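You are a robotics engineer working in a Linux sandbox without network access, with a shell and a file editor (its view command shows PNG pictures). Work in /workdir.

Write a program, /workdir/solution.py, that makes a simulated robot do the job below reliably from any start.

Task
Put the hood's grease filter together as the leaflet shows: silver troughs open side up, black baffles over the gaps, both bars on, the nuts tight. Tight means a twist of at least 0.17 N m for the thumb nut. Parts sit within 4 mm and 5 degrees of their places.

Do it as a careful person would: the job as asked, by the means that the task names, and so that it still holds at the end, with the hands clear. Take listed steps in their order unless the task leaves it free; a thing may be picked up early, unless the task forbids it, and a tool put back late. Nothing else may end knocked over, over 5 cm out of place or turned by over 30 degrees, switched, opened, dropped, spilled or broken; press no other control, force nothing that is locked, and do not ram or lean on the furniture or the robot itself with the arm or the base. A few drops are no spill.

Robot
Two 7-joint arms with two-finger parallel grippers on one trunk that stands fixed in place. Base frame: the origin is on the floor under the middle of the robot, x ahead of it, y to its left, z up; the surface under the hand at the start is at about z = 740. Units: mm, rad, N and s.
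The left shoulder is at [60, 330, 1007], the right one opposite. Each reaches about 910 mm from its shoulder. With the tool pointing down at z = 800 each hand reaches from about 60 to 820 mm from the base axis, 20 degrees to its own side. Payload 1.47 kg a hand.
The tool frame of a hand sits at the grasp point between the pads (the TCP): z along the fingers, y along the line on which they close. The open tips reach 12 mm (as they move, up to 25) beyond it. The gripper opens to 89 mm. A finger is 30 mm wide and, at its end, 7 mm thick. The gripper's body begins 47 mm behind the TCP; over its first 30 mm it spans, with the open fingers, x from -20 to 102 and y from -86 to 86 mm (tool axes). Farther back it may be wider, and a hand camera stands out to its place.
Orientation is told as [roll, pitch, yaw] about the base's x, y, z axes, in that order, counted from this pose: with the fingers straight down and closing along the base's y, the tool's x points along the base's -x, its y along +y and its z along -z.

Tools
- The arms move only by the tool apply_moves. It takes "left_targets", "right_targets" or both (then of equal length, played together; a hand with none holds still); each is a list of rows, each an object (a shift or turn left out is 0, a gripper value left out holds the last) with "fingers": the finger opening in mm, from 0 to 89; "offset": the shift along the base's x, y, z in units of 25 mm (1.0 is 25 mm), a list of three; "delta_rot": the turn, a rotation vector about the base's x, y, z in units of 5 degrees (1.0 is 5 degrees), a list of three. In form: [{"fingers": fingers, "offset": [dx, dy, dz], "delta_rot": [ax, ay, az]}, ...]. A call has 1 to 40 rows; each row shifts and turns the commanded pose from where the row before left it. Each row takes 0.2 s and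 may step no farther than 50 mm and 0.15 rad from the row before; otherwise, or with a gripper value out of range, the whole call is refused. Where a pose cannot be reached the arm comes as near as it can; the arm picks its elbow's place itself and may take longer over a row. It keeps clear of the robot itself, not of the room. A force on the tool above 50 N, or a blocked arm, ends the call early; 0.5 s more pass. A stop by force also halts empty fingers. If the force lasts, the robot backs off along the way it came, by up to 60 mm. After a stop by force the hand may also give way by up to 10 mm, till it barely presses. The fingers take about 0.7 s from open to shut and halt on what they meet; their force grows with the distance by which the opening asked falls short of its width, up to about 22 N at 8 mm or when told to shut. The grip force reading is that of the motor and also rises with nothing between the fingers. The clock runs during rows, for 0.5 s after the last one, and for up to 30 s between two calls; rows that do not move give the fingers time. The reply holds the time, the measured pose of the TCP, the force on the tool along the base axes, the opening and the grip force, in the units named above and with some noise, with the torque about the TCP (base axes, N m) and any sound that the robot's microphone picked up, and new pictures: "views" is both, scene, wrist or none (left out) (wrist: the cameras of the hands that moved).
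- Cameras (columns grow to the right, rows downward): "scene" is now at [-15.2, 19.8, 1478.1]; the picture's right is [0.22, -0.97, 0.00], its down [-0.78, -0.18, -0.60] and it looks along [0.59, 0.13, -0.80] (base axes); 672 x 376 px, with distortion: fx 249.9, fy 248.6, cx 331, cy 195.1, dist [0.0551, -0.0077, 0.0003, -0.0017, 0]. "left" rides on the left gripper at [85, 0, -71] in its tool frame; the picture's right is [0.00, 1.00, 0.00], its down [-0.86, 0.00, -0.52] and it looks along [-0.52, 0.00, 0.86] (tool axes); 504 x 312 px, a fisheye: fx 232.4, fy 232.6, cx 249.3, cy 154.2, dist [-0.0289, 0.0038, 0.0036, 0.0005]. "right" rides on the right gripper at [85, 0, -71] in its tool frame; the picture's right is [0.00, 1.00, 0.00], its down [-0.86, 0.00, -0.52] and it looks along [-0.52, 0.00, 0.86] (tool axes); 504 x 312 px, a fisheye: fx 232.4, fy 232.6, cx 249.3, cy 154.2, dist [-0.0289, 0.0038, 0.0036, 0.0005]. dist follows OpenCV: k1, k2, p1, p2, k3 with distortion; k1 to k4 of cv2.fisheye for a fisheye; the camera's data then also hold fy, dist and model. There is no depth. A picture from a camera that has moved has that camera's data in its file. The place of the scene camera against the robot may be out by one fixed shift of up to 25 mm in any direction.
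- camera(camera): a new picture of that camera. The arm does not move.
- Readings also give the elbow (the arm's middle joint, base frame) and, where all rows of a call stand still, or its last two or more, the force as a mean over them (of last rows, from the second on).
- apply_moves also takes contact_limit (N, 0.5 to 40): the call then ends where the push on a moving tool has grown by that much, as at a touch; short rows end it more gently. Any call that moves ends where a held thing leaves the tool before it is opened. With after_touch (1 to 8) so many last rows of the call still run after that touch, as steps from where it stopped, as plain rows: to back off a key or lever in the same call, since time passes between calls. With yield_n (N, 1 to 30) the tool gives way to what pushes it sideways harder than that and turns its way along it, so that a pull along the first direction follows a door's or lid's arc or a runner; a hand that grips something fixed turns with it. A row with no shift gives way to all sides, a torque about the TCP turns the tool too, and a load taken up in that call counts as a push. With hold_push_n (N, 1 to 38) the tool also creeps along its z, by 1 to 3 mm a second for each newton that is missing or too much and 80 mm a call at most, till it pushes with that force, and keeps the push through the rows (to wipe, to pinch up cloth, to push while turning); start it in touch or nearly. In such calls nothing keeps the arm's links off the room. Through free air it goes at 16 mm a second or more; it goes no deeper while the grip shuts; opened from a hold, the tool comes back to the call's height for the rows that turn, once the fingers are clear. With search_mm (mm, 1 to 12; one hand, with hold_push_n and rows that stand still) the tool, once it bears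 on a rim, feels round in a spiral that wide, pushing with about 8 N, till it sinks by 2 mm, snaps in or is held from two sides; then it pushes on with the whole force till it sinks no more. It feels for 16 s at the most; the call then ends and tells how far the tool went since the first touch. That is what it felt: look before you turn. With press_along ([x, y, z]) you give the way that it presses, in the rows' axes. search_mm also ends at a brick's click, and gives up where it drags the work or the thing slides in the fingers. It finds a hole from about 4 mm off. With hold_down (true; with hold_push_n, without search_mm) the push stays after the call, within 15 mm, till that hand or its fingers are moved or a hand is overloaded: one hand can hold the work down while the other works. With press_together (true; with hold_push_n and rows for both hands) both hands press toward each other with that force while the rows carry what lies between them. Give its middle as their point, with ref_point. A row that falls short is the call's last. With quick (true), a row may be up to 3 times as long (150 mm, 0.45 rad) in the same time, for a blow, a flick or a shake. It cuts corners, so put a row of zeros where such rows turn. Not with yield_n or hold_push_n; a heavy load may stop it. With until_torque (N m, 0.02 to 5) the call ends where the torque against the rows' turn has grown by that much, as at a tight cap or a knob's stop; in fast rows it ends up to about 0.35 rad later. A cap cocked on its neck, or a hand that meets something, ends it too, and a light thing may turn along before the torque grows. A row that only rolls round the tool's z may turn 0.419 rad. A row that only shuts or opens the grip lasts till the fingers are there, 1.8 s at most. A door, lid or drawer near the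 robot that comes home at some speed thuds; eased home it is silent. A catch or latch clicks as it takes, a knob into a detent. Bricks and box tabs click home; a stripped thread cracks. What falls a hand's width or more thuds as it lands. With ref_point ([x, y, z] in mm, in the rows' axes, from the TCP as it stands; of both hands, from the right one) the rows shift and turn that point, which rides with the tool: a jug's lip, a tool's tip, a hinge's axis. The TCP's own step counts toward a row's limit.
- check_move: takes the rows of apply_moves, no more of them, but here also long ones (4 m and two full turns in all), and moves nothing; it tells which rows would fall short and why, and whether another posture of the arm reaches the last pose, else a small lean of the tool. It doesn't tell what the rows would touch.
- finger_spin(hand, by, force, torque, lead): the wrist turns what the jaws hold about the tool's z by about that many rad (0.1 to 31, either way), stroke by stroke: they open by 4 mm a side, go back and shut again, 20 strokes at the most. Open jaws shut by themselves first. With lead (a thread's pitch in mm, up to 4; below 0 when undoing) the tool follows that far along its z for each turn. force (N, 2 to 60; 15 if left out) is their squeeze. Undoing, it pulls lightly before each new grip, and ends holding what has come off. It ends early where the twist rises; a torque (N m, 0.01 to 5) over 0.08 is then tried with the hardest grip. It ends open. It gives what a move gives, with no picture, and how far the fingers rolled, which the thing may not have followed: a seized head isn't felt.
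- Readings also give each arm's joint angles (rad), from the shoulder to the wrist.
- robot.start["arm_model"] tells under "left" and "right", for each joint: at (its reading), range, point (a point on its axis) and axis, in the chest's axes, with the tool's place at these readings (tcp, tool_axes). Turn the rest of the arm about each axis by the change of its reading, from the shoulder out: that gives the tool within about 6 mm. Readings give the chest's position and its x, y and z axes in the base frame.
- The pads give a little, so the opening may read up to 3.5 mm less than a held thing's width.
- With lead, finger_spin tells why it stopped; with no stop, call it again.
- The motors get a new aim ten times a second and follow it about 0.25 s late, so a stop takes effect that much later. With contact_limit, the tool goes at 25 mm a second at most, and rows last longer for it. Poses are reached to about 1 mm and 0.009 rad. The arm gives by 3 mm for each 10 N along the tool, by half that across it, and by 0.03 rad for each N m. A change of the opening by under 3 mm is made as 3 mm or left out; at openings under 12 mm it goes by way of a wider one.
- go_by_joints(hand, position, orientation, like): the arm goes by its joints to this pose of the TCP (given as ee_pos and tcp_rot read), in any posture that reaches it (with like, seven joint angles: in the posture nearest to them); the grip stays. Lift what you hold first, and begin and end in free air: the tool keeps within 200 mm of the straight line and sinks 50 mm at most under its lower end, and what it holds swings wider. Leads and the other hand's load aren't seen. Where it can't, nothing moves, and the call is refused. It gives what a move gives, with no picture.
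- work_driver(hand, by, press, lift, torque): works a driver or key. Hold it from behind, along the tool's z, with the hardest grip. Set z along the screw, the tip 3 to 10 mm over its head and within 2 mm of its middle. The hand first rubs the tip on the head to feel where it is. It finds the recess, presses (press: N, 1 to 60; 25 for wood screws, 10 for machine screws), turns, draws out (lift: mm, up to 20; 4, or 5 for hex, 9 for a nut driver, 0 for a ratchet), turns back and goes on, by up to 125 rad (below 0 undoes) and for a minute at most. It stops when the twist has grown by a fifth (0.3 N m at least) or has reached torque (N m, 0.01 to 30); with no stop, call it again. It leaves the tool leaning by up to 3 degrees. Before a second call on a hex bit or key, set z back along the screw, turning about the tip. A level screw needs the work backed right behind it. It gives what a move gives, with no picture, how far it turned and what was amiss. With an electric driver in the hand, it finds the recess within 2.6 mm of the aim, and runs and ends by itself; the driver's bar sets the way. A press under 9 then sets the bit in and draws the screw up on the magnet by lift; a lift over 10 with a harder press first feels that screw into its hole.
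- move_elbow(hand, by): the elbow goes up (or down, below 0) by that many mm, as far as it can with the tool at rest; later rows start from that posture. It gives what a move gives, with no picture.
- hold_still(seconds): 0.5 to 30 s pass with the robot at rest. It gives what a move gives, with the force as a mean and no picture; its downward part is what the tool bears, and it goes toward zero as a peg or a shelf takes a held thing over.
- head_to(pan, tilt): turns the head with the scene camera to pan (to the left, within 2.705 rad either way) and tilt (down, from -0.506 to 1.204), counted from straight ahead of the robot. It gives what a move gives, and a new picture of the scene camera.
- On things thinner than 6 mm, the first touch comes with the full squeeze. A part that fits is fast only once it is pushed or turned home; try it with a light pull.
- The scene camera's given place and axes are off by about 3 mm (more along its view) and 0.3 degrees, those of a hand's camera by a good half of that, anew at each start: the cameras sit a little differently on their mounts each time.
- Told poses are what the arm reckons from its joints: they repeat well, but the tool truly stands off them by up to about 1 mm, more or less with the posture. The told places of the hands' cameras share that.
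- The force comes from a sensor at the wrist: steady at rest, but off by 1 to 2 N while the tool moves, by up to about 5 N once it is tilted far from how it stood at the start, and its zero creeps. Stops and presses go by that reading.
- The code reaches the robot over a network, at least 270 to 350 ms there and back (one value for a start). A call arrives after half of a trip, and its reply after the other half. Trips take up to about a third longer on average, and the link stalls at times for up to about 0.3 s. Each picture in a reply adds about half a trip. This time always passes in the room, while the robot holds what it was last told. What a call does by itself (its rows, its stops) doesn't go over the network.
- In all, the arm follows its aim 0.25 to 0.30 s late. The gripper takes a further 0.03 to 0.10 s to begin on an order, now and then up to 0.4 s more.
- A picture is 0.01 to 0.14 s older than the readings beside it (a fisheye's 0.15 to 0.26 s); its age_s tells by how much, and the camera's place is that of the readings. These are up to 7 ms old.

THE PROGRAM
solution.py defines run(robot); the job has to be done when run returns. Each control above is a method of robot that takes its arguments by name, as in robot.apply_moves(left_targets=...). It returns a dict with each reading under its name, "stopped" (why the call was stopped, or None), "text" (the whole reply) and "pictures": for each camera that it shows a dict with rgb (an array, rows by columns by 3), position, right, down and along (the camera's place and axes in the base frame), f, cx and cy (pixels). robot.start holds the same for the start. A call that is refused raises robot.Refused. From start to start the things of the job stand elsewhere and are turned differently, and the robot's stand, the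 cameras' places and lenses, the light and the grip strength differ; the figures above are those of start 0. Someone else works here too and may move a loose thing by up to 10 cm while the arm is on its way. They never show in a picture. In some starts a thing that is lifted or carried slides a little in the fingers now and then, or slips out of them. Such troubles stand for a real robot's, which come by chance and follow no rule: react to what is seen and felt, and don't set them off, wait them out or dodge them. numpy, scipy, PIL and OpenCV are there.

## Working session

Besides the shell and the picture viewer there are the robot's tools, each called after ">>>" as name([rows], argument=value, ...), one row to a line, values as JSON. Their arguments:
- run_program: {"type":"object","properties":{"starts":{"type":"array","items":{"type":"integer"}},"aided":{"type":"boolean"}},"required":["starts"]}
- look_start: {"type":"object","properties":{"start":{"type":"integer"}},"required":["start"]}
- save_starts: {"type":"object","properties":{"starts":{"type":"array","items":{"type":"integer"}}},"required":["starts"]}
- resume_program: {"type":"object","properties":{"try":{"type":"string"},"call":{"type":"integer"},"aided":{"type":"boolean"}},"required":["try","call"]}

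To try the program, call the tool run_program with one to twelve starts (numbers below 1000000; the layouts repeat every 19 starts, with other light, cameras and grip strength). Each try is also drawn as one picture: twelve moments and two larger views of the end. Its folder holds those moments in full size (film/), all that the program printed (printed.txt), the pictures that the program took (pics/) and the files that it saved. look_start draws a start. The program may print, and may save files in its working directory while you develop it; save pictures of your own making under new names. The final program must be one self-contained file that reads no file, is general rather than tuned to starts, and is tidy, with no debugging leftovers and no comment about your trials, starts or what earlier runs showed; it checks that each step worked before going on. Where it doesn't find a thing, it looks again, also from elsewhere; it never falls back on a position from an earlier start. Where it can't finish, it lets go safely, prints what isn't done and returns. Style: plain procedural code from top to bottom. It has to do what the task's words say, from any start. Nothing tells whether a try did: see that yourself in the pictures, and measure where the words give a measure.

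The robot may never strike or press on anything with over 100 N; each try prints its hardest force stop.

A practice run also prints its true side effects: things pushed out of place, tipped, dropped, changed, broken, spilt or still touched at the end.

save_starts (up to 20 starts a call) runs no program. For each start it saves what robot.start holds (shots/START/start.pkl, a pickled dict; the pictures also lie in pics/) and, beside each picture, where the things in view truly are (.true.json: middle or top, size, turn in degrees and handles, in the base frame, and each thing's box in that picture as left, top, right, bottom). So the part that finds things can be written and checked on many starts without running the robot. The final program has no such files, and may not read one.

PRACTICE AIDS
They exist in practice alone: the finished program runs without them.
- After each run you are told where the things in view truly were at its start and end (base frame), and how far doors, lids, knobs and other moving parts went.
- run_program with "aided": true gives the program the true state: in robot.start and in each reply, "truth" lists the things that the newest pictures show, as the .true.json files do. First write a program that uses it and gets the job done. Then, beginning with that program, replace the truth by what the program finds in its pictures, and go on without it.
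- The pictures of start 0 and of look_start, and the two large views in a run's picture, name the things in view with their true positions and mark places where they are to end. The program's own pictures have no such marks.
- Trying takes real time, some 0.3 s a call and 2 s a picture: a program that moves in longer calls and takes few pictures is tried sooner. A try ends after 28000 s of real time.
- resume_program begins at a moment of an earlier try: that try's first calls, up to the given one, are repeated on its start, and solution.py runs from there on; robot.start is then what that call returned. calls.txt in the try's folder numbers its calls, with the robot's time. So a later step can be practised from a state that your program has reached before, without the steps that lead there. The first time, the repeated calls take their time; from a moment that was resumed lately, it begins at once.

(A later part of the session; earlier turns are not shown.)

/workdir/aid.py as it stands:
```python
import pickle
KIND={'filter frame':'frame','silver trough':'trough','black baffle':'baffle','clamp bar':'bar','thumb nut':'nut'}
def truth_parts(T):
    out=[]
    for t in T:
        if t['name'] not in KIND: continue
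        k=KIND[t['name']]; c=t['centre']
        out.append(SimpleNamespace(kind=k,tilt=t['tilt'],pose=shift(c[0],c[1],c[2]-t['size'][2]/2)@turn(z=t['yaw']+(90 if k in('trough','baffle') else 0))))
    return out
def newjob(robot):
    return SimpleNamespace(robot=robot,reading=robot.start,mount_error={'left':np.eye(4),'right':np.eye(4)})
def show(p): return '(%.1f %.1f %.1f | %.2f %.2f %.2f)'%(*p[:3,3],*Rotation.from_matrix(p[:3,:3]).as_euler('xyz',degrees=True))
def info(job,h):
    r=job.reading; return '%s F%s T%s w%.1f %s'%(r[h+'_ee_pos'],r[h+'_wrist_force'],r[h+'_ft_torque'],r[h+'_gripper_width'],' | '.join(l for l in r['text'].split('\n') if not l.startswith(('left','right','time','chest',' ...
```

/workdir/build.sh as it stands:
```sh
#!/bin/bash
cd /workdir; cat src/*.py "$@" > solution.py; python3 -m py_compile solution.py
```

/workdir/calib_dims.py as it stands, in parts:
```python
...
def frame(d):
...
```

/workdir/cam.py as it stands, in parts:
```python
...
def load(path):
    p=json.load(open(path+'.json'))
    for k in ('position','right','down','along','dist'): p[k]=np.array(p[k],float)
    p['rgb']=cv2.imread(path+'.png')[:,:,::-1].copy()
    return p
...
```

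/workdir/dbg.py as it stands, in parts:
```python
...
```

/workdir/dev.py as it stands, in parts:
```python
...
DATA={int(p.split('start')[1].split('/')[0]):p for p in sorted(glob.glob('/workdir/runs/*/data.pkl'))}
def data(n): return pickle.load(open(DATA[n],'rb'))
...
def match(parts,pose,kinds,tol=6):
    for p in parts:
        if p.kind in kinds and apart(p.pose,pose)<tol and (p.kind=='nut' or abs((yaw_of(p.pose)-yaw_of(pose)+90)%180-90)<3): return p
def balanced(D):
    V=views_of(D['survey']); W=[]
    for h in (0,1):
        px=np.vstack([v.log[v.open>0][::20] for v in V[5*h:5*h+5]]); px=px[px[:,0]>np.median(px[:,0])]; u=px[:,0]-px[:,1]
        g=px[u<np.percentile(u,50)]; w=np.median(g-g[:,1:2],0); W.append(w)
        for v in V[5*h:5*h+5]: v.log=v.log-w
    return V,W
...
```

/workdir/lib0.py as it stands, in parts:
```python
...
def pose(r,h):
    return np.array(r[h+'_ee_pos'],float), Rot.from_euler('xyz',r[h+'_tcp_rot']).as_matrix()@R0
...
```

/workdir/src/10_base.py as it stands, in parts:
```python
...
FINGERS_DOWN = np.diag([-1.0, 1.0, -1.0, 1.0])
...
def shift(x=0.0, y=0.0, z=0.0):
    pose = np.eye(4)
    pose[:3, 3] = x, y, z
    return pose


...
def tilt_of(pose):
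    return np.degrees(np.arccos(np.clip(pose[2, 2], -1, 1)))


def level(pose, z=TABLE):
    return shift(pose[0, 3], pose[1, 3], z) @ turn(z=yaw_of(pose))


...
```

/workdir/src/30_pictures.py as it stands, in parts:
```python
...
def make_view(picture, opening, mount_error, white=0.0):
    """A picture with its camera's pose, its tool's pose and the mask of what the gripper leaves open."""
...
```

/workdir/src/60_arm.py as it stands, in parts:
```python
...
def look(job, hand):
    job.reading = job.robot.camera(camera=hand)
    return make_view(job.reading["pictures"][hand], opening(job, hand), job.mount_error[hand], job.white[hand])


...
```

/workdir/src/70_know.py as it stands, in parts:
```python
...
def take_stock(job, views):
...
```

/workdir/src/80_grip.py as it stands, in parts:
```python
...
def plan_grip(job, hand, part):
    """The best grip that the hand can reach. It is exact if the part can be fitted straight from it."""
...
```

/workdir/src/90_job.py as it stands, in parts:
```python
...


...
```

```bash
    """Put the held part upright on the table within reach of the next hand, or else back where it lay."""
    hand, held = job.hand, job.held
    spots = islice(free_spots(job, next_hand, keep_free), 30)
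    tool = next((tool for tool in spots if in_reach(job, hand, tool)), held.grip.tool)
    travel(job, hand, tool)
    touched = feel(job, hand, (tool - tool_pose(job, hand))[:3, 3] - 4 * UP, 3)
    above = (tool_pose(job, hand) - tool)[2, 3]
    dbg('   down', show(tool @ FINGERS_DOWN), 'above %.1f' % above, touched)  #DBG
    if not holding(job) or not touched or above > 18:
        raise Setback(f"the {held.kind} could not be set down")
    middle = carry(tool @ held.hold, (0, 0, 8))
    job.loose.append(thing(held.kind, shift(*middle[:2], TABLE) @ turn(z=yaw_of(tool @ held.hold))))
    release(job, held.grip.width + (24 if held.kind == "nut" else 13))


def let_go(job):
    """Leave the working hand empty and clear of the table."""
    if holding(job):
        set_down(job, job.hand)
    elif job.hand:
        release(job, opening(job, job.hand) + 7)


E
cat > src/90_job.py <<'E'
# ---------------------------------------------------------------- fitting the parts

def place_for(hand, frame, kind, number):
    """The pose of a place in the frame, turned to suit the wrist."""
    place = frame @ PLACES[kind][number]
    return shift(*place[:3, 3]) @ turn(z=90 * SIDE[hand]) if kind == "nut" else facing(hand, place)


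def effort(hand, frame, kind, number):
    return stretch(hand, place_for(hand, frame, kind, number) @ inverse(usual_hold(kind)))


def places_served(job, hand, kind):
    """The empty places that this hand reaches, those hardest for the other hand first."""
    numbers = [number for number in empty_places(job, kind) if effort(hand, job.frame.pose, kind, number) <= EASY_REACH]
    return sorted(numbers, key=lambda number: -effort(OTHER[hand], job.frame.pose, kind, number))


def refit_hold(job, views):
    """Measure how the part sits in the fingers, and return it as it hangs in the last view."""
    held = job.held
    riding = [SimpleNamespace(**{**vars(view), "camera": inverse(view.tool) @ view.camera}) for view in views]
    if held.kind == "nut":
        hold, score = fit("nut", held.hold, riding, (1.5, 0.15, 0.5, 0.2, 2, 0))
    else:
        hold, score = locate(held.kind, held.hold, riding, (3, 0.3, 1.5, 0.15, 1, 0.4), ())
    dbg('   hold', show(hold @ FINGERS_DOWN), '%.2f' % score)  #DBG
    if not holding(job) or score < 0.5 or abs(hold[0, 3] - HANDLING[held.kind].along) > (2.5 if held.kind == "nut" else 20):
        raise Setback(f"the {held.kind} has shifted in the fingers")
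    held.hold = hold
    return [thing(held.kind, view.tool @ hold) for view in views]


def lay_in(job, hand, number):
    """Lower the held trough, baffle or bar into its place, a little to the side after each catch on an edge."""
    held, how = job.held, HANDLING[job.held.kind]
    for along, across, yaw in ((0, 0, 0), (0, 0, 0), (0.8, 0, 0), (-0.8, 0, 0), (0, 0.8, 0), (0, -0.8, 0),
                               (0, 0, 0.4), (0, 0, -0.4), (1.6, 0, 0), (-1.6, 0, 0)):
        hover = shift(z=how.hover) @ place_for(hand, job.frame.pose, held.kind, number) @ inverse(held.hold)
        inward = np.sign((inverse(hover) @ job.frame.pose)[1, 3])
        travel(job, hand, hover @ (shift(30, 45 * inward, -45) if held.kind == "bar" else shift(15, 0, -20)))
        view = look(job, hand)
        frame = refit_frame(job, [view], 1.5, refit_hold(job, [view]))
        place = place_for(hand, frame, held.kind, number)
        goal = shift(z=how.hover) @ place @ shift(along, across) @ turn(z=yaw)
        view = aim(job, hand, held.hold, goal, view, 0.4, SHAPES[held.kind].size[0] / 2)
        feel(job, hand, (place - view.tool @ held.hold)[2, 3] * UP - 4 * UP, 3, step=3)
        above = (tool_pose(job, hand) @ held.hold - place)[2, 3]
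        dbg('   laid %.1f' % above, info(job, hand))  #DBG
        if holding(job) and above < 3.5:
            release(job, how.width + 8)
            job.filled.append((held.kind, number))
            check_seat(job, held.kind, number, look_from(job, hand, [hover @ shift(10, 20 * inward, -45)], place, 89))
            return
    raise Setback(f"the {held.kind} does not go into its place")


def find_thread(job, hand, number):
    """Tap the held nut on its stud, at points ever farther from the aim, until it sinks onto it."""
    held = job.held
    place = place_for(hand, job.frame.pose, "nut", number)
    views = look_from(job, hand, [place @ turn(z=SIDE[hand] * yaw) @ shift(z=35) @ inverse(held.hold) for yaw in (150, -30)], place)
    frame = refit_frame(job, views, 1.5, refit_hold(job, views)[:1])
    hover = shift(z=HANDLING["nut"].hover) @ place_for(hand, frame, "nut", number)
    points = sorted((0.8 * (a + b / 2), 0.7 * b) for a in range(-3, 4) for b in range(-3, 4) if abs(a + b) < 4)
    view, stud_top = views[-1], None
    for point in [(3, 0)] + sorted(points, key=np.linalg.norm):
        view = aim(job, hand, held.hold, hover @ shift(*point), view, 0.25)
        touched = feel(job, hand, -10 * UP, 2, step=1.5)
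        height = (tool_pose(job, hand) @ held.hold)[2, 3]
        dbg('   tap', np.round(point, 1), '%.1f' % height, touched, job.reading[hand + '_wrist_force'])  #DBG
        if not (touched and holding(job)):
            break
        if stud_top is None:
            stud_top = height
        elif stud_top - height > 1.8:
            return
        lift(job, hand, hover[2, 3] - height)
        view = look(job, hand)
    raise Setback("the nut does not find its stud")


def screw_on(job, hand, number):
    find_thread(job, hand, number)
    job.held, tight = None, False
    for torque in (0.25, 0.25, 0.25, 0.25, 0.21):
        job.reading = job.robot.finger_spin(hand=hand, by=31, force=15, torque=torque, lead=1.0)
        dbg('   spin', info(job, hand))  #DBG
        tight = "torque asked for" in (job.reading["stopped"] or "")
        if tight:
            break
    rise(job, hand)
    unwind(job, hand)
    if not tight:
        raise Setback("the nut does not get tight")
    job.filled.append(("nut", number))
    place = place_for(hand, job.frame.pose, "nut", number)
    views = look_from(job, hand, [place @ turn(z=SIDE[hand] * yaw) @ shift(z=75) @ FINGERS_DOWN for yaw in (90, -30)], place, 89)
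    refit_frame(job, views, 3)
    check_seat(job, "nut", number, views)


def hand_for(job, part):
    """The hand that can both take the part and fit it, or else the one nearest to it."""
    return min(SIDE, key=lambda hand: apart(shoulder(hand), part.pose) - 60 * (hand == job.hand) * (apart(shoulder(hand), part.pose) < 640)
               - 1000 * (apart(shoulder(hand), part.pose) < 690 and bool(places_served(job, hand, part.kind))))


def handle_one(job, kind):
    """Fit one part of this kind, or move one to where it can be gripped for fitting."""
    parts = sorted((part for part in job.loose if part.kind == kind),
                   key=lambda part: apart(shoulder(hand_for(job, part)), part.pose) + 300 * doubts_about(job, part)
                   + 1000 * (not places_served(job, hand_for(job, part), kind)))
    if not parts:
        raise Setback(f"no loose {kind} is in sight")
    for part in parts:
        hand = hand_for(job, part)
        examine(job, hand, part)
        grip = plan_grip(job, hand, part)
        if grip:
            take(job, hand, part, grip)
            numbers = places_served(job, hand, kind)
            if not (numbers and grip.exact):
                set_down(job, hand if numbers else OTHER[hand])
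                return
            job.held.hold = shift(*job.held.hold[:3, 3]) @ FINGERS_DOWN
            (screw_on if kind == "nut" else lay_in)(job, hand, numbers[0])
            return
    crowding = [other for other in job.loose if other.kind != kind and any(overlap(part, other, 25) for part in parts)]
    if not crowding:
        raise Setback(f"no {kind} can be gripped where it lies")
    move_aside(job, crowding[0])


def move_aside(job, part, keep_free=()):
    hand = min(SIDE, key=lambda hand: apart(shoulder(hand), part.pose))
    examine(job, hand, part)
    grip = plan_grip(job, hand, part)
    if not grip:
        raise Setback(f"a {part.kind} is in the way and cannot be gripped")
    take(job, hand, part, grip)
    set_down(job, hand, keep_free)


# ---------------------------------------------------------------- the frame

def all_in_reach(job, frame, spare=0.0):
    return all(min(effort(hand, frame, kind, number) for hand in SIDE) <= EASY_REACH - spare
               for kind in PLACES for number in empty_places(job, kind))


def slide_frame(job, way):
    """Slide the frame over the table, holding it at its near side."""
    look_at_frame(job, 3)
    hand, start = job.hand, job.frame.pose
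    grip = plan_grip(job, hand, job.frame)
    if not grip:
        raise Setback("the frame cannot be gripped")
    close_on(job, hand, job.frame, grip)
    before = tool_pose(job, hand)
    feel(job, hand, way, 15)
    dbg('   slid', way, info(job, hand))  #DBG
    gone = (tool_pose(job, hand) - before)[:3, 3] * (1, 1, 0)
    job.frame.pose, job.pulled = shift(*gone) @ start, job.pulled + gone
    release(job, grip.wide)
    look_at_frame(job, 3)


def bring_frame_near(job):
    """Draw the frame toward the robot if some of its places are out of reach."""
    if all_in_reach(job, job.frame.pose):
        return
    edges = SHAPES["frame"].edges
    outline = carry(job.frame.pose, edges[edges[:, 2] == 0, :3] + 5 * UP)
    options = []
    for angle in np.radians((0, 3, -3, 6, -6, 10, -10, 16, -16, 25, -25)):
        heading = np.array([-np.cos(angle), np.sin(angle), 0])
        distance = next((d for d in range(10, 220, 5) if all_in_reach(job, shift(*d * heading) @ job.frame.pose, 8)), None)
        if distance:
            swept = np.vstack([outline + d * heading for d in np.linspace(4, distance, 12)])
            in_way = [part for part in job.loose if clearance(swept, [part]) < min(3.0, 0.7 * clearance(outline, [part]))]
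            cost = distance + 100 * len(in_way) - 30 * min(clearance(swept, job.boards), 6)
            options.append((cost, distance * heading, in_way))
    if not options:
        raise Setback("the frame is out of reach")
    _, way, in_way = min(options, key=lambda option: option[0])
    for part in in_way:
        move_aside(job, part, [thing("frame", shift(*share * way) @ job.frame.pose) for share in (0.5, 1)])
    slide_frame(job, way)
    if not all_in_reach(job, job.frame.pose):
        raise Setback("the frame did not come within reach")


# ---------------------------------------------------------------- the whole job

def assemble(job):
    """Carry on from wherever the work stands."""
    calibrate_cameras(job)
    for kind, places in PLACES.items():
        for _ in range(4 * len(places)):
            if empty_places(job, kind):
                bring_frame_near(job)
                handle_one(job, kind)
        if empty_places(job, kind):
            raise Setback(f"a {kind} is still missing from the frame")
        if kind not in job.checked:
            views = look_at_frame(job, 2)
            for number in range(len(places)):
                check_seat(job, kind, number, views)
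            job.checked.add(kind)
    if np.linalg.norm(job.pulled) > 15:
        slide_frame(job, -job.pulled)


def run(robot):
    job = SimpleNamespace(robot=robot, reading=robot.start, hand=None, held=None, frame=None, loose=[], filled=[],
                          doubts=[], calibrated=set(), checked=set(), pulled=np.zeros(3),
                          mount_error={hand: np.eye(4) for hand in SIDE}, white={hand: 0.0 for hand in SIDE})
    dbg_start(job)  #DBG
    for attempt in range(15):
        try:
            let_go(job)
            if job.frame is None:
                park(job, "left")
                park(job, "right")
            survey(job, attempt)
            assemble(job)
            break
        except (Setback, robot.Refused) as trouble:
            print(f"Setback: {trouble}")
            dbg_setback(job, attempt)  #DBG
    for step in (let_go, lambda job: job.hand and park(job, job.hand)):
        try:
            step(job)
        except (Setback, robot.Refused) as trouble:
            print(f"Setback: {trouble}")
    missing = [f"{len(empty_places(job, kind))} x {kind}" for kind in PLACES if empty_places(job, kind)]
    print("Not fitted: " + ", ".join(missing) if missing else "The filter is assembled and its nuts are tight.")
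E
python3 - <<'E'
def sub(f,a,b,n=1):
    s=open(f).read(); assert a in s,(f,a); open(f,'w').write(s.replace(a,b) if n==0 else s.replace(a,b,n))
sub('src/10_base.py','from types import','from itertools import islice\nfrom types import')
sub('src/10_base.py','SIDE = {','EASY_REACH, FULL_REACH = 630, 641\nSIDE = {')
f='src/20_models.py'
sub(f,'''def clearance(points, things):
    """The least distance from the points to any of the things, up to 20 mm."""
    least = 20.0
''','''def clearance(points, things, least=20.0):
    """The least distance from the points to any of the things, counted up to the given one."""
''')
sub(f,'score=score, boxes=SHAPES[kind].boxes if boxes is None else np.array(boxes))','score=score, flat=False,\n                           boxes=SHAPES[kind].boxes if boxes is None else np.array(boxes))')
sub(f,'''    body = [(x, v, w) for x in np.linspace(-20, 102, 5) for v in np.linspace(-86, 86, 7) for w in (-47, -90)]
    return np.vstack([fingers, body, ring(0, 0, -170, 70, 12)[:, :3], ring(0, 0, -247, 80, 12)[:, :3]])''','''    return np.vstack([fingers, BODY])''')
sub(f,'''NUT_MIDDLE = 9.4
''','''NUT_MIDDLE = 9.4
BODY = np.vstack([np.mgrid[-20:102:5j, -86:86:7j, -90:-47:2j].reshape(3, -1).T,
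                  ring(0, 0, -170, 70, 12)[:, :3], ring(0, 0, -247, 80, 12)[:, :3]])
''')
sub('src/60_arm.py','    body = gripper_points(45)[-BODY_POINTS:]\n','')
sub('src/60_arm.py','carry(pose, body)','carry(pose, BODY)')
E
cat > dbg.py <<'E'
LOG=open('log.txt','w',buffering=1) if not globals().get('OFFLINE') else None
JOB=[]
def dbg(*a):
    s=' '.join(str(x) for x in a)
    if LOG: LOG.write('%4d %5.0f %s\n'%(JOB[0].robot.n,JOB[0].reading['time'],s))
    else: print(s)
def err(job,kind,pose):
    T=[t for t in job.reading.get('truth',[]) if KIND.get(t['name'])==kind]
    if not T: return ''
    c=carry(pose,(0,0,{'frame':19,'trough':8,'baffle':7,'bar':11,'nut':7.5}[kind]))
    t=min(T,key=lambda t:np.linalg.norm(c-t['centre']))
    return 'err%s t%d'%((c-t['centre']).round(1),t['tilt'])
def dbg_stock(job,frames):
    dbg('stock frame',show(job.frame.pose),'%.2f'%job.frame.score,[round(m,2) for m,p in frames[:2]],'leaflet',job.leaflet.pose[:2,3].round(),'%.2f'%job.leaflet.score,len(job.boards))
    for k in PLACES: dbg('   ',k,' '.join('(%d,%d,%d|%.2f)'%(*p.pose[:3,3],p.score) for p in job.loose if p.kind==k))
class Counted:
    def __init__(s,r): s.r=r; s.n=0; s.start=r.start; s.Refused=r.Refused
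    def __getattr__(s,k):
        def f(**kw):
            s.n+=1; return getattr(s.r,k)(**kw)
        return f
def dbg_start(job):
    JOB.append(job); job.robot=Counted(job.robot)
def dbg_setback(job,attempt):
    import sys
    dbg('SETBACK',sys.exc_info()[1],'|',info(job,job.hand or 'left'))
    dbg('   truth',[(KIND[t['name']],t['centre'],t['yaw'],t['tilt']) for t in job.reading.get('truth',[]) if t['name'] in KIND and job.hand and np.hypot(*(np.array(t['centre'])-job.reading[job.hand+'_ee_pos'])[:2])<90])
    if attempt>=MAXSET: raise SystemExit
MAXSET=3
E
./build.sh aid.py dbg.py && wc solution.py && head -c 600 runs/016_start6/calls.txt
```

```text
 1398  8652 67592 solution.py
1 1.9 s go_by_joints
2 4.6 s go_by_joints
3 8.9 s apply_moves
4 9.2 s camera
5 12.9 s apply_moves
6 13.2 s camera
7 16.8 s apply_moves
8 17.1 s camera
9 22.1 s go_by_joints
10 25.9 s apply_moves
11 26.2 s camera
12 29.8 s apply_moves
13 30.1 s camera
14 33.8 s apply_moves
15 34.1 s camera
16 39.1 s go_by_joints
17 41.3 s apply_moves
18 41.6 s camera
19 43.4 s apply_moves
20 43.7 s camera
21 45.1 s apply_moves
22 46.9 s apply_moves
23 48.8 s apply_moves
24 50.2 s apply_moves
25 53.8 s apply_moves
26 54.1 s camera
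27 55.5 s apply_moves
28 55.8 s camera
29 57.0 s apply_moves
30 57.3 s camera
31 6
```

```bash
cd /workdir && cat > t2.py <<'E'
exec(open('dev.py').read()); OFFLINE=1; exec(open('dbg.py').read())
import time
class R:
    def check_move(s,**k): return {'every row is in reach':1}
def mk(n):
    D=data(n); V,W=balanced(D); st=pickle.load(open('shots/%d/start.pkl'%n,'rb'))
    job=SimpleNamespace(robot=R(),reading=st,hand=None,held=None,frame=None,loose=[],filled=[],doubts=[],pulled=np.zeros(3))
    return job,V,D
if __name__=='__main__':
  def slide_frame(job,way): print('   SLIDE',way.round()); job.frame.pose=shift(*way)@job.frame.pose; g=plan_grip(job,'left',job.frame); print('     ',g and (show(g.tool@FINGERS_DOWN),g.width,g.wide,g.room))
  def move_aside(job,p,k=()): print('   ASIDE',p.kind,show(p.pose))
  def dbg_stock(*a): pass
  for n in DATA:
    job,V,D=mk(n); t=time.time(); take_stock(job,V); parts=truth_parts(D['truth'])
    print(n,'%.0fs'%(time.time()-t),len(job.loose),'matched',sum(match(parts,p.pose,[p.kind],9) is not None for p in job.loose),'min %.2f'%min(p.score for p in job.loose))
    bring_frame_near(job); t=time.time()
    for p in job.loose:
        if p.kind=='nut': continue
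        p.flat=tilt_of(p.pose)<5
        if p.flat: p.pose=level(p.pose,748 if p.pose[2,3]>744 else 740)
        h=hand_for(job,p); g=plan_grip(job,h,p)
        if not g or not g.exact: print('     ',p.kind,h,show(p.pose),g and (show(g.tool@FINGERS_DOWN),g.width,g.wide,round(g.room,1),round(g.shallow,1)))
    print('      plan %.1fs'%(time.time()-t))
E
python3 t2.py 2>&1 | sed 's/np.float64//g'
```

```text
0 10s 15 matched 15 min 0.47
   SLIDE [-15.   0.   0.]
      ('(507.3 108.0 776.3 | -0.00 -0.00 92.76)', 23, 36, 5)
      baffle right (787.1 -178.9 748.0 | 0.00 0.00 91.88) ('(783.8 -164.6 777.8 | 7.36 1.43 -88.03)', 31, 44, 5, (4.4))
      trough left (548.4 355.9 746.9 | -10.32 -0.62 91.30) ('(542.9 340.5 778.7 | -10.32 -0.62 91.30)', 30, 43, 5, (4.8))
      trough left (785.0 359.6 748.0 | 0.00 0.00 91.61) ('(784.5 344.6 775.7 | -3.00 0.02 91.60)', 30, 43, 5, (0.8))
      trough left (855.9 434.0 739.0 | 7.50 -1.47 87.29) ('(839.2 506.4 771.8 | -20.21 -8.65 89.78)', 1, 14, (2.7), (3.8))
      plan 2.3s
1 9s 15 matched 15 min 0.67
   SLIDE [-20.   0.   0.]
      ('(429.9 -12.3 775.7 | 0.00 0.00 99.69)', 4.7, 17.7, 5)
      trough left (687.4 264.9 745.3 | -5.27 -0.46 90.10) ('(684.4 249.7 777.5 | -5.27 -0.46 90.10)', 30, 43, 5, (4.8))
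      trough left (458.8 245.5 740.0 | 0.00 0.00 124.19) ('(433.5 282.7 767.7 | 0.00 0.00 124.19)', 30, 43, 5, (0.0))
      plan 2.3s
10 9s 15 matched 15 min 0.65
      baffle right (738.4 -222.9 740.0 | 0.00 0.00 89.58) ('(738.5 -207.9 774.8 | 0.00 0.00 -90.42)', 31, 44, 5, (7.2))
      baffle right (558.2 -221.7 740.0 | 0.00 0.00 89.45) ('(558.3 -206.7 774.8 | 0.00 0.00 -90.55)', 31, 44, 5, (7.2))
      baffle right (677.8 -222.6 740.0 | 0.00 0.00 89.56) ('(677.9 -207.6 774.8 | 0.00 0.00 -90.44)', 31, 44, 5, (7.2))
      baffle right (617.9 -222.1 740.0 | 0.00 0.00 89.51) ('(618.0 -207.1 774.8 | 0.00 0.00 -90.49)', 31, 44, 5, (7.2))
      trough left (728.5 325.0 740.0 | 0.00 0.00 92.79) ('(729.2 310.0 774.9 | 0.00 0.00 92.79)', 30, 43, 5, (7.2))
      plan 3.0s
11 11s 15 matched 15 min 0.66
   SLIDE [-50.   0.   0.]
      ('(437.9 -13.9 775.7 | 0.00 0.00 96.66)', 4.7, 17.7, 5)
      trough left (507.3 316.3 747.4 | 9.19 -0.52 89.98) ('(512.3 301.0 778.2 | 9.19 -0.52 89.98)', 30, 43, 5, (3.6))
      trough left (569.7 316.9 745.0 | -12.82 -0.58 89.98) ('(561.7 301.6 780.0 | -12.82 -0.58 89.98)', 30, 43, 5, (8.4))
      trough left (748.4 316.3 748.7 | -10.56 -0.28 90.28) ('(743.0 301.1 778.3 | -10.56 -0.28 90.28)', 30, 43, 5, (2.4))
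      plan 2.5s
13 11s 15 matched 15 min 0.68
   SLIDE [-35.   0.   0.]
      ('(448.2 28.7 775.7 | -0.00 -0.00 88.43)', 4.7, 17.7, 5)
      plan 2.1s
14 11s 15 matched 15 min 0.70
   SLIDE [-45.   2.   0.]
      ('(522.0 64.3 776.3 | 0.00 0.00 91.72)', 23, 36, 5)
      baffle right (808.0 -205.3 748.0 | 0.00 0.00 94.26) ('(802.7 -191.1 778.8 | 10.44 1.15 -85.63)', 31, 44, 5, (6.4))
      plan 2.1s
17 9s 15 matched 15 min 0.63
   SLIDE [-40.   4.   0.]
      ('(510.2 168.6 776.3 | -0.00 -0.00 90.09)', 23, 36, 5)
      baffle right (782.9 -142.5 748.0 | 0.00 0.00 87.73) ('(780.2 -143.2 777.8 | 7.18 2.16 -92.13)', 31, 44, 5, (4.3))
      baffle right (602.2 -135.3 740.0 | 0.00 0.00 87.96) ('(602.8 -120.3 774.8 | 0.00 0.00 -92.04)', 31, 44, 5, (7.2))
      trough left (618.6 416.5 746.0 | -14.18 -0.53 90.06) ('(611.8 401.3 772.7 | -14.18 -0.53 90.06)', 30, 36, (3.0), (0.0))
      baffle right (664.6 -138.0 740.0 | 0.00 0.00 89.08) ('(664.8 -123.0 774.8 | 0.00 0.00 -90.92)', 31, 44, 5, (7.2))
      trough left (792.4 415.7 748.0 | 0.00 0.00 90.20) ('(791.0 400.5 776.8 | -4.48 -0.42 90.22)', 30, 43, 5, (2.4))
      plan 2.6s
18 9s 15 matched 14 min 0.73
      plan 1.9s
3 9s 15 matched 14 min 0.42
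   SLIDE [-90.  -5.   0.]
      ('(499.1 101.0 776.3 | -0.00 -0.00 96.14)', 23, 36, 5)
      baffle right (825.3 -182.6 748.0 | 0.00 0.00 90.04) None
      trough left (664.8 369.6 740.0 | 0.00 0.00 89.91) ('(664.8 354.6 774.9 | 0.00 0.00 89.91)', 30, 43, 5, (7.2))
      trough left (607.1 370.6 741.6 | -11.05 -0.72 89.85) ('(600.1 400.1 778.6 | -11.05 -0.72 89.85)', 30, 43, 5, (9.6))
      trough left (784.2 368.0 748.0 | 0.00 0.00 90.11) ('(783.3 353.0 775.7 | -3.00 -0.09 90.11)', 30, 43, 5, (0.8))
      trough left (852.2 446.1 740.0 | 0.00 0.00 104.48) None
      plan 2.7s
4 9s 15 matched 15 min 0.44
   SLIDE [-72. -21.   0.]
      ('(425.6 1.6 775.7 | -0.00 0.00 99.75)', 4.7, 17.7, 5)
      trough left (794.5 383.7 740.4 | -6.85 -0.13 90.74) ('(789.8 398.5 777.5 | -6.85 -0.13 90.74)', 30, 36, (2.6), (9.6))
      plan 2.2s
8 10s 15 matched 15 min 0.55
      baffle right (567.0 -237.2 740.0 | 0.00 0.00 90.07) ('(567.0 -222.2 774.8 | 0.00 0.00 -89.93)', 31, 44, 5, (7.2))
      baffle right (687.2 -236.8 740.0 | 0.00 0.00 90.07) ('(687.1 -221.8 774.8 | 0.00 0.00 -89.93)', 31, 44, 5, (7.2))
      baffle right (748.0 -236.8 740.0 | 0.00 0.00 90.09) ('(748.0 -251.8 774.8 | 0.00 0.00 90.09)', 31, 44, 5, (7.2))
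      baffle right (627.1 -236.8 740.0 | 0.00 0.00 89.87) ('(627.1 -221.8 774.8 | 0.00 0.00 -90.13)', 31, 44, 5, (7.2))
      trough left (456.9 330.9 741.2 | -17.36 -0.16 89.76) ('(446.8 315.8 773.3 | -17.36 -0.16 89.76)', 30, 43, 5, (6.0))
      bar right (631.7 -375.0 740.0 | 0.00 0.00 -0.03) ('(631.7 -375.0 775.0 | 0.00 0.00 179.97)', 11.5, 24.5, (4.8), (2.4))
      trough left (687.7 318.0 740.0 | 0.00 0.00 90.38) ('(687.8 303.0 774.9 | 0.00 0.00 90.38)', 30, 43, 5, (7.2))
      trough left (767.1 267.4 748.0 | 0.00 0.00 86.44) ('(769.9 312.3 775.7 | 0.00 0.00 -93.56)', 30, 43, 5, (0.0))
      plan 3.0s
9 10s 15 matched 15 min 0.72
      trough left (533.7 212.3 745.3 | -8.05 -1.13 94.32) ('(530.1 196.3 778.4 | -8.05 -1.13 94.32)', 30, 43, 5, (6.0))
      plan 2.1s
```

>>> run_program(starts=[6,13], aided=true)

```text
start 6: the program crashed; ended at 7 s after 4 calls; force stops 0; side effects: none; picture: runs/018_start6/film.png
truly, at the start (base frame, mm): filter frame middle [591.0, 38.0, 759.0], turned -91.0 degrees; silver trough middle [488.0, 308.0, 756.0], turned 3.0 degrees; silver trough middle [548.0, 311.0, 756.0], turned 3.0 degrees; silver trough middle [608.0, 314.0, 756.0], turned 3.0 degrees; silver trough middle [667.0, 317.0, 756.0], turned 3.0 degrees; silver trough middle [727.0, 320.0, 756.0], turned 3.0 degrees; black baffle middle [551.0, -235.0, 755.0], turned 5.0 degrees; black baffle middle [611.0, -230.0, 755.0], turned 5.0 degrees; black baffle middle [671.0, -225.0, 755.0], turned 5.0 degrees; black baffle middle [731.0, -221.0, 755.0], turned 5.0 degrees; clamp bar middle [606.0, 452.0, 759.0], turned 3.0 degrees; clamp bar middle [627.0, -367.0, 759.0], turned 5.0 degrees; thumb nut middle [460.0, -143.0, 755.0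], turned -66.0 degrees; thumb nut middle [460.0, -199.0, 755.0], turned -37.0 degrees; thumb nut middle [445.0, -270.0, 752.0], turned 92.0 degrees; thumb nut middle [456.0, -323.0, 751.0], turned 84.0 degrees
truly, at the end (base frame, mm): filter frame middle [591.0, 38.0, 759.0], turned -91.0 degrees; silver trough middle [488.0, 308.0, 756.0], turned 3.0 degrees; silver trough middle [548.0, 311.0, 756.0], turned 3.0 degrees; silver trough middle [608.0, 314.0, 756.0], turned 3.0 degrees; silver trough middle [667.0, 317.0, 756.0], turned 3.0 degrees; silver trough middle [727.0, 320.0, 756.0], turned 3.0 degrees; black baffle middle [551.0, -235.0, 755.0], turned 5.0 degrees; black baffle middle [611.0, -230.0, 755.0], turned 5.0 degrees; black baffle middle [671.0, -225.0, 755.0], turned 5.0 degrees; black baffle middle [731.0, -221.0, 755.0], turned 5.0 degrees; clamp bar middle [606.0, 452.0, 759.0], turned 3.0 degrees; clamp bar middle [627.0, -367.0, 759.0], turned 5.0 degrees; thumb nut middle [460.0, -143.0, 755.0], turned -66.0 degrees; thumb nut middle [460.0, -199.0, 755.0], turned -37.0 degrees; thumb nut middle [445.0, -270.0, 752.0], turned 92.0 degrees; thumb nut middle [456.0, -323.0, 751.0], turned 84.0 degrees
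Traceback (most recent call last):
  File "solution.py", line 1343, in run
    survey(job, attempt)
    ~~~~~~^^^^^^^^^^^^^^
  File "solution.py", line 820, in survey
    own.append(look(job, hand))
               ~~~~^^^^^^^^^^^
  File "solution.py", line 741, in look
    return make_view(job.reading["pictures"][hand], opening(job, hand), job.mount_error[hand], job.white[hand])
                                                    ~~~~~~~^^^^^^^^^^^
  File "solution.py", line 605, in opening
    return job.reading[hand + "_gripper_width"]
           ~~~~~~~~~~~^^^^^^^^^^^^^^^^^^^^^^^^^
KeyError: 'left_gripper_width'

start 13: the program crashed; ended at 8 s after 4 calls; force stops 0; side effects: none; picture: runs/018_start13/film.png
truly, at the start (base frame, mm): filter frame middle [613.0, 25.0, 759.0], turned 179.0 degrees; silver trough middle [485.0, 275.0, 756.0], turned -2.0 degrees; silver trough middle [545.0, 274.0, 756.0], turned -2.0 degrees; silver trough middle [605.0, 272.0, 756.0], turned -2.0 degrees; silver trough middle [665.0, 270.0, 756.0], turned -2.0 degrees; silver trough middle [725.0, 269.0, 756.0], turned -2.0 degrees; black baffle middle [550.0, -232.0, 755.0], turned -3.0 degrees; black baffle middle [610.0, -235.0, 755.0], turned -3.0 degrees; black baffle middle [670.0, -238.0, 755.0], turned -3.0 degrees; black baffle middle [730.0, -242.0, 755.0], turned -3.0 degrees; clamp bar middle [613.0, 410.0, 759.0], turned -2.0 degrees; clamp bar middle [607.0, -373.0, 759.0], turned -3.0 degrees; thumb nut middle [500.0, -295.0, 755.0], turned 100.0 degrees; thumb nut middle [787.0, -205.0, 750.0], turned 80.0 degrees; thumb nut middle [453.0, -128.0, 751.0], turned -104.0 degrees; thumb nut middle [460.0, -201.0, 755.0], turned 123.0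 degrees
truly, at the end (base frame, mm): filter frame middle [613.0, 25.0, 759.0], turned 179.0 degrees; silver trough middle [485.0, 275.0, 756.0], turned -2.0 degrees; silver trough middle [545.0, 274.0, 756.0], turned -2.0 degrees; silver trough middle [605.0, 272.0, 756.0], turned -2.0 degrees; silver trough middle [665.0, 270.0, 756.0], turned -2.0 degrees; silver trough middle [725.0, 269.0, 756.0], turned -2.0 degrees; black baffle middle [550.0, -232.0, 755.0], turned -3.0 degrees; black baffle middle [610.0, -235.0, 755.0], turned -3.0 degrees; black baffle middle [670.0, -238.0, 755.0], turned -3.0 degrees; black baffle middle [730.0, -242.0, 755.0], turned -3.0 degrees; clamp bar middle [613.0, 410.0, 759.0], turned -2.0 degrees; clamp bar middle [607.0, -373.0, 759.0], turned -3.0 degrees; thumb nut middle [500.0, -295.0, 755.0], turned 100.0 degrees; thumb nut middle [787.0, -205.0, 750.0], turned 80.0 degrees; thumb nut middle [453.0, -128.0, 751.0], turned -104.0 degrees; thumb nut middle [460.0, -201.0, 755.0], turned 123.0 degrees
Traceback (most recent call last):
  File "solution.py", line 1343, in run
    survey(job, attempt)
    ~~~~~~^^^^^^^^^^^^^^
  File "solution.py", line 820, in survey
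    own.append(look(job, hand))
               ~~~~^^^^^^^^^^^
  File "solution.py", line 741, in look
    return make_view(job.reading["pictures"][hand], opening(job, hand), job.mount_error[hand], job.white[hand])
                                                    ~~~~~~~^^^^^^^^^^^
  File "solution.py", line 605, in opening
    return job.reading[hand + "_gripper_width"]
           ~~~~~~~~~~~^^^^^^^^^^^^^^^^^^^^^^^^^
KeyError: 'left_gripper_width'
```

```bash
cd /workdir && cat > ed.py <<'E'
def sub(f,a,b,n=1):
    f='/workdir/src/'+[x for x in __import__('os').listdir('/workdir/src') if x.startswith(str(f))][0] if isinstance(f,int) else f
    s=open(f).read(); assert a in s,(f,a); assert n==0 or s.count(a)==1,(f,a,s.count(a)); open(f,'w').write(s.replace(a,b))
E
python3 - <<'E'
from ed import sub
sub(60,'''    job.reading = job.robot.camera(camera=hand)
    return make_view(job.reading["pictures"][hand],''','''    reply = job.robot.camera(camera=hand)
    job.seen_truth = reply.get("truth", [])  #DBG
    return make_view(reply["pictures"][hand],''')
sub('dbg.py',"job.reading.get('truth',[])","getattr(job,'seen_truth',[])",0)
E
./build.sh aid.py dbg.py
```

```text
(no output)
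```

>>> run_program(starts=[6], aided=true)

```text
start 6: the program ran to its end; ended at 2208 s after 1200 calls; force stops 0; side effects: none; picture: runs/019_start6/film.png
truly, at the start (base frame, mm): filter frame middle [591.0, 38.0, 759.0], turned -91.0 degrees; silver trough middle [488.0, 308.0, 756.0], turned 3.0 degrees; silver trough middle [548.0, 311.0, 756.0], turned 3.0 degrees; silver trough middle [608.0, 314.0, 756.0], turned 3.0 degrees; silver trough middle [667.0, 317.0, 756.0], turned 3.0 degrees; silver trough middle [727.0, 320.0, 756.0], turned 3.0 degrees; black baffle middle [551.0, -235.0, 755.0], turned 5.0 degrees; black baffle middle [611.0, -230.0, 755.0], turned 5.0 degrees; black baffle middle [671.0, -225.0, 755.0], turned 5.0 degrees; black baffle middle [731.0, -221.0, 755.0], turned 5.0 degrees; clamp bar middle [606.0, 452.0, 759.0], turned 3.0 degrees; clamp bar middle [627.0, -367.0, 759.0], turned 5.0 degrees; thumb nut middle [460.0, -143.0, 755.0], turned -66.0 degrees; thumb nut middle [460.0, -199.0, 755.0], turned -37.0 degrees; thumb nut middle [445.0, -270.0, 752.0], turned 92.0 degrees; thumb nut middle [456.0, -323.0, 751.0], turned 84.0 degrees
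truly, at the end (base frame, mm): filter frame middle [590.0, 36.0, 759.0], turned -91.0 degrees; silver trough middle [591.0, 133.0, 752.0], turned 89.0 degrees; silver trough middle [590.0, 85.0, 752.0], turned 90.0 degrees; silver trough middle [590.0, 36.0, 752.0], turned 89.0 degrees; silver trough middle [590.0, -11.0, 752.0], turned 89.0 degrees; silver trough middle [589.0, -59.0, 752.0], turned 89.0 degrees; black baffle middle [590.0, -36.0, 757.0], turned -91.0 degrees; black baffle middle [590.0, 11.0, 757.0], turned -91.0 degrees; black baffle middle [591.0, 59.0, 757.0], turned -90.0 degrees; black baffle middle [591.0, 109.0, 757.0], turned -90.0 degrees; clamp bar middle [675.0, 35.0, 775.0], turned -91.0 degrees; clamp bar middle [504.0, 38.0, 775.0], turned 89.0 degrees; thumb nut middle [503.0, -86.0, 777.0], turned -123.0 degrees; thumb nut middle [673.0, -88.0, 777.0], turned -33.0 degrees; thumb nut middle [676.0, 158.0, 777.0], turned -55.0 degrees; thumb nut middle [506.0, 160.0, 777.0], turned 111.0 degrees
Setback: a trough is still missing from the frame
The filter is assembled and its nuts are tight.
```

```bash
cd /workdir; wc runs/019_start6/log.txt; cut -c1-190 runs/019_start6/log.txt | head -60
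```

```text
  355  5897 32620 runs/019_start6/log.txt
  24    37 stock frame (592.6 39.8 740.0 | 0.00 0.00 89.08) 0.57 [np.float64(0.5), np.float64(0.3)] leaflet [805.  48.] 0.93 3
  24    37     trough (491,308,748|0.87) (551,311,748|0.84) (671,318,744|0.78) (610,315,746|0.73) (731,321,745|0.68)
  24    37     baffle (550,-232,746|1.01) (730,-218,744|0.95) (669,-223,745|0.89) (610,-227,745|0.88)
  24    37     bar (625,-365,746|0.94) (608,452,746|0.80)
  24    37     nut (460,-140,744|0.90) (458,-200,744|0.90) (456,-320,744|0.90) (440,-268,744|0.70)
  30    57 cal right (-0.1 2.6 -0.4 | -0.06 0.00 0.01) (591.0 37.5 740.0 | -0.00 0.01 89.38) [0.77 0.77 0.7 ]
  38    76 cal left (2.1 -0.4 -1.3 | -0.08 0.01 -0.02) (591.8 38.8 740.0 | -0.00 0.03 89.48) [0.76 0.8  0.83]
  44    85 examine left trough (488.5 309.4 747.6 | -0.40 -0.26 92.76) 0.69 err[ 0.4  1.3 -0.4] t0
  47    88    grip (489.1 294.4 775.7 | -0.00 -0.00 92.73) w30/43 room 5.0 shallow 0.0 exact 1 cost -10.5 seen 0.81 0.3
  49    90    aim 0 (0.1 0.1 -0.6 | 0.10 0.39 0.21)
  51    95    shut [488.8, 293.7, 774.9] F[-0.4, 0.3, 0.7] T[-0.13, -0.05, 0.0] w30.0 
  54   100    hold (-15.3 -0.3 28.8 | -0.04 -1.68 0.56) 0.72
  54   100    frame (591.5 38.7 740.1 | -0.00 0.04 89.51) 0.82 err[0.5 0.7 0.1] t0
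  60   105    aim 2 (0.2 -0.1 -0.3 | -0.00 -0.01 -0.03)
  61   108    laid -0.2 [606.1, 134.1, 773.0] F[-0.1, 0.5, 0.0] T[0.03, 0.0, -0.06] w30.0 stopped in row 10 (left hand): the force on the tool changed by as much as was asked; the commanded 
  65   113    seat trough 4 (0.9 -1.3 -0.4 | -0.80 -0.11 0.02) 0.73
  71   120 examine left trough (547.2 311.9 748.9 | 3.56 0.00 92.70) 0.71 err[-0.3  0.9  0.9] t0
  74   124    grip (549.7 297.0 776.5 | 3.56 0.00 92.70) w30/43 room 5.0 shallow 0.0 exact 0 cost -7.5 seen 0.78 0.2
  78   127    aim 1 (0.1 0.0 -0.1 | 0.19 -0.01 -0.11)
  80   131    shut [549.7, 295.4, 775.5] F[-0.1, -0.1, 0.4] T[0.08, -0.04, 0.0] w30.9 
  84   140    down (431.5 23.7 765.3 | 0.00 0.00 90.00) above 3.4 True
  92   148 examine left trough (431.8 40.7 738.5 | 3.76 -0.87 90.27) 0.74 err[ 0.4  0.6 -1.5] t0
  95   151    grip (433.9 25.3 768.3 | 3.76 -0.87 90.27) w30/43 room 5.0 shallow 2.4 exact 0 cost -6.3 seen 0.80 0.5
  97   153    aim 0 (-0.1 0.3 -0.7 | -0.12 0.12 0.18)
  99   157    shut [434.0, 24.0, 767.8] F[-0.4, 0.2, 1.4] T[0.23, -0.01, 0.04] w30.4 
 103   165    down (431.5 23.7 765.3 | 0.00 0.00 90.00) above 3.1 True
 111   173 examine left trough (431.7 40.4 739.2 | 3.60 -0.82 90.35) 0.74 err[ 0.2  0.3 -0.8] t0
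 114   176    grip (433.7 25.0 769.1 | 3.60 -0.82 90.35) w30/43 room 5.0 shallow 2.4 exact 0 cost -6.3 seen 0.80 0.5
 116   178    aim 0 (0.1 0.3 -0.2 | 0.19 -0.02 -0.05)
 118   182    shut [433.4, 24.0, 767.7] F[-0.7, 0.4, 2.5] T[0.25, -0.01, 0.08] w30.4 
 122   189    down (431.5 23.7 765.3 | 0.00 0.00 90.00) above 2.9 True
 130   198 examine left trough (431.4 40.5 739.4 | 3.79 -0.42 89.84) 0.72 err[-0.1  0.4 -0.6] t0
 133   200    grip (433.2 25.3 768.2 | 3.79 -0.42 89.84) w30/43 room 5.0 shallow 1.2 exact 0 cost -6.9 seen 0.79 0.4
 141   207    aim 3 (-0.6 -0.4 0.7 | 0.18 0.08 0.49)
 143   211    shut [432.5, 24.9, 768.0] F[0.0, 0.1, 0.3] T[-0.04, 0.0, 0.0] w30.9 
 147   218    down (431.5 23.7 765.3 | 0.00 0.00 90.00) above 3.4 True
 155   227 examine left trough (432.6 39.4 738.8 | 3.20 -1.12 90.53) 0.74 err[ 0.   0.2 -1.2] t0
 158   230    grip (434.4 23.8 768.6 | 3.20 -1.12 90.53) w30/43 room 5.0 shallow 2.4 exact 0 cost -6.3 seen 0.81 0.6
 160   231    aim 0 (0.2 -0.3 0.1 | -0.32 -0.24 -0.05)
 162   236    shut [433.9, 22.8, 768.2] F[-0.3, 0.1, 0.5] T[0.04, -0.03, -0.01] w30.4 
 166   243    down (431.5 23.7 765.3 | 0.00 0.00 90.00) above 3.4 True
 174   251 examine left trough (432.3 39.1 739.0 | 2.63 -1.00 89.97) 0.71 err[ 0.7  0.9 -1. ] t0
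 177   254    grip (432.8 24.2 767.7 | 0.00 -0.00 89.91) w30/43 room 5.0 shallow 0.0 exact 1 cost -10.5 seen 0.77 0.5
 179   256    aim 0 (0.1 0.2 -0.4 | -0.04 0.02 -0.12)
 181   260    shut [432.5, 23.3, 767.1] F[-0.3, -0.5, 0.6] T[-0.06, -0.06, -0.01] w30.0 
 184   265    hold (-15.3 -0.3 29.1 | -0.03 -1.33 0.56) 0.72
 184   265    frame (591.6 39.2 740.2 | -0.00 0.01 89.60) 0.82 err[0.6 1.2 0.2] t0
 192   271    aim 3 (0.8 -0.2 0.2 | -0.37 -0.31 0.32)
 193   275    laid -1.0 [605.5, 86.0, 772.5] F[0.5, -0.1, 0.5] T[-0.01, 0.11, -0.24] w30.0 stopped in row 10 (left hand): the force on the tool changed by as much as was asked; the commanded
 197   279    seat trough 3 (1.3 -0.7 -1.3 | -0.55 0.03 -0.24) 0.78
 203   287 examine left trough (609.8 314.6 748.0 | -5.43 -0.71 92.75) 0.70 err[ 1.   0.5 -0. ] t0
 206   290    grip (607.7 299.1 777.8 | -5.43 -0.71 92.75) w30/43 room 5.0 shallow 2.4 exact 0 cost -6.3 seen 0.72 0.6
 214   296    aim 3 (0.3 0.4 0.5 | -0.07 0.00 -0.16)
 216   301    shut [606.7, 297.9, 777.5] F[-0.3, -0.3, 0.4] T[0.04, -0.05, 0.0] w30.9 
 220   310    down (431.6 24.2 765.3 | 0.00 0.00 90.00) above 5.0 True
 228   318 examine left trough (432.0 40.5 738.5 | 3.08 -1.31 90.46) 0.69 err[ 0.4  0.3 -1.5] t0
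 231   321    grip (433.8 24.8 768.2 | 3.08 -1.31 90.46) w30/43 room 5.0 shallow 2.4 exact 0 cost -6.3 seen 0.81 1.0
 233   323    aim 0 (0.1 0.0 0.1 | -0.07 0.18 -0.00)
 235   327    shut [433.5, 24.4, 767.1] F[-0.2, -0.6, 0.8] T[-0.04, -0.04, -0.02] w30.4 
 239   334    down (431.6 24.2 765.3 | 0.00 0.00 90.00) above 2.3 True
```

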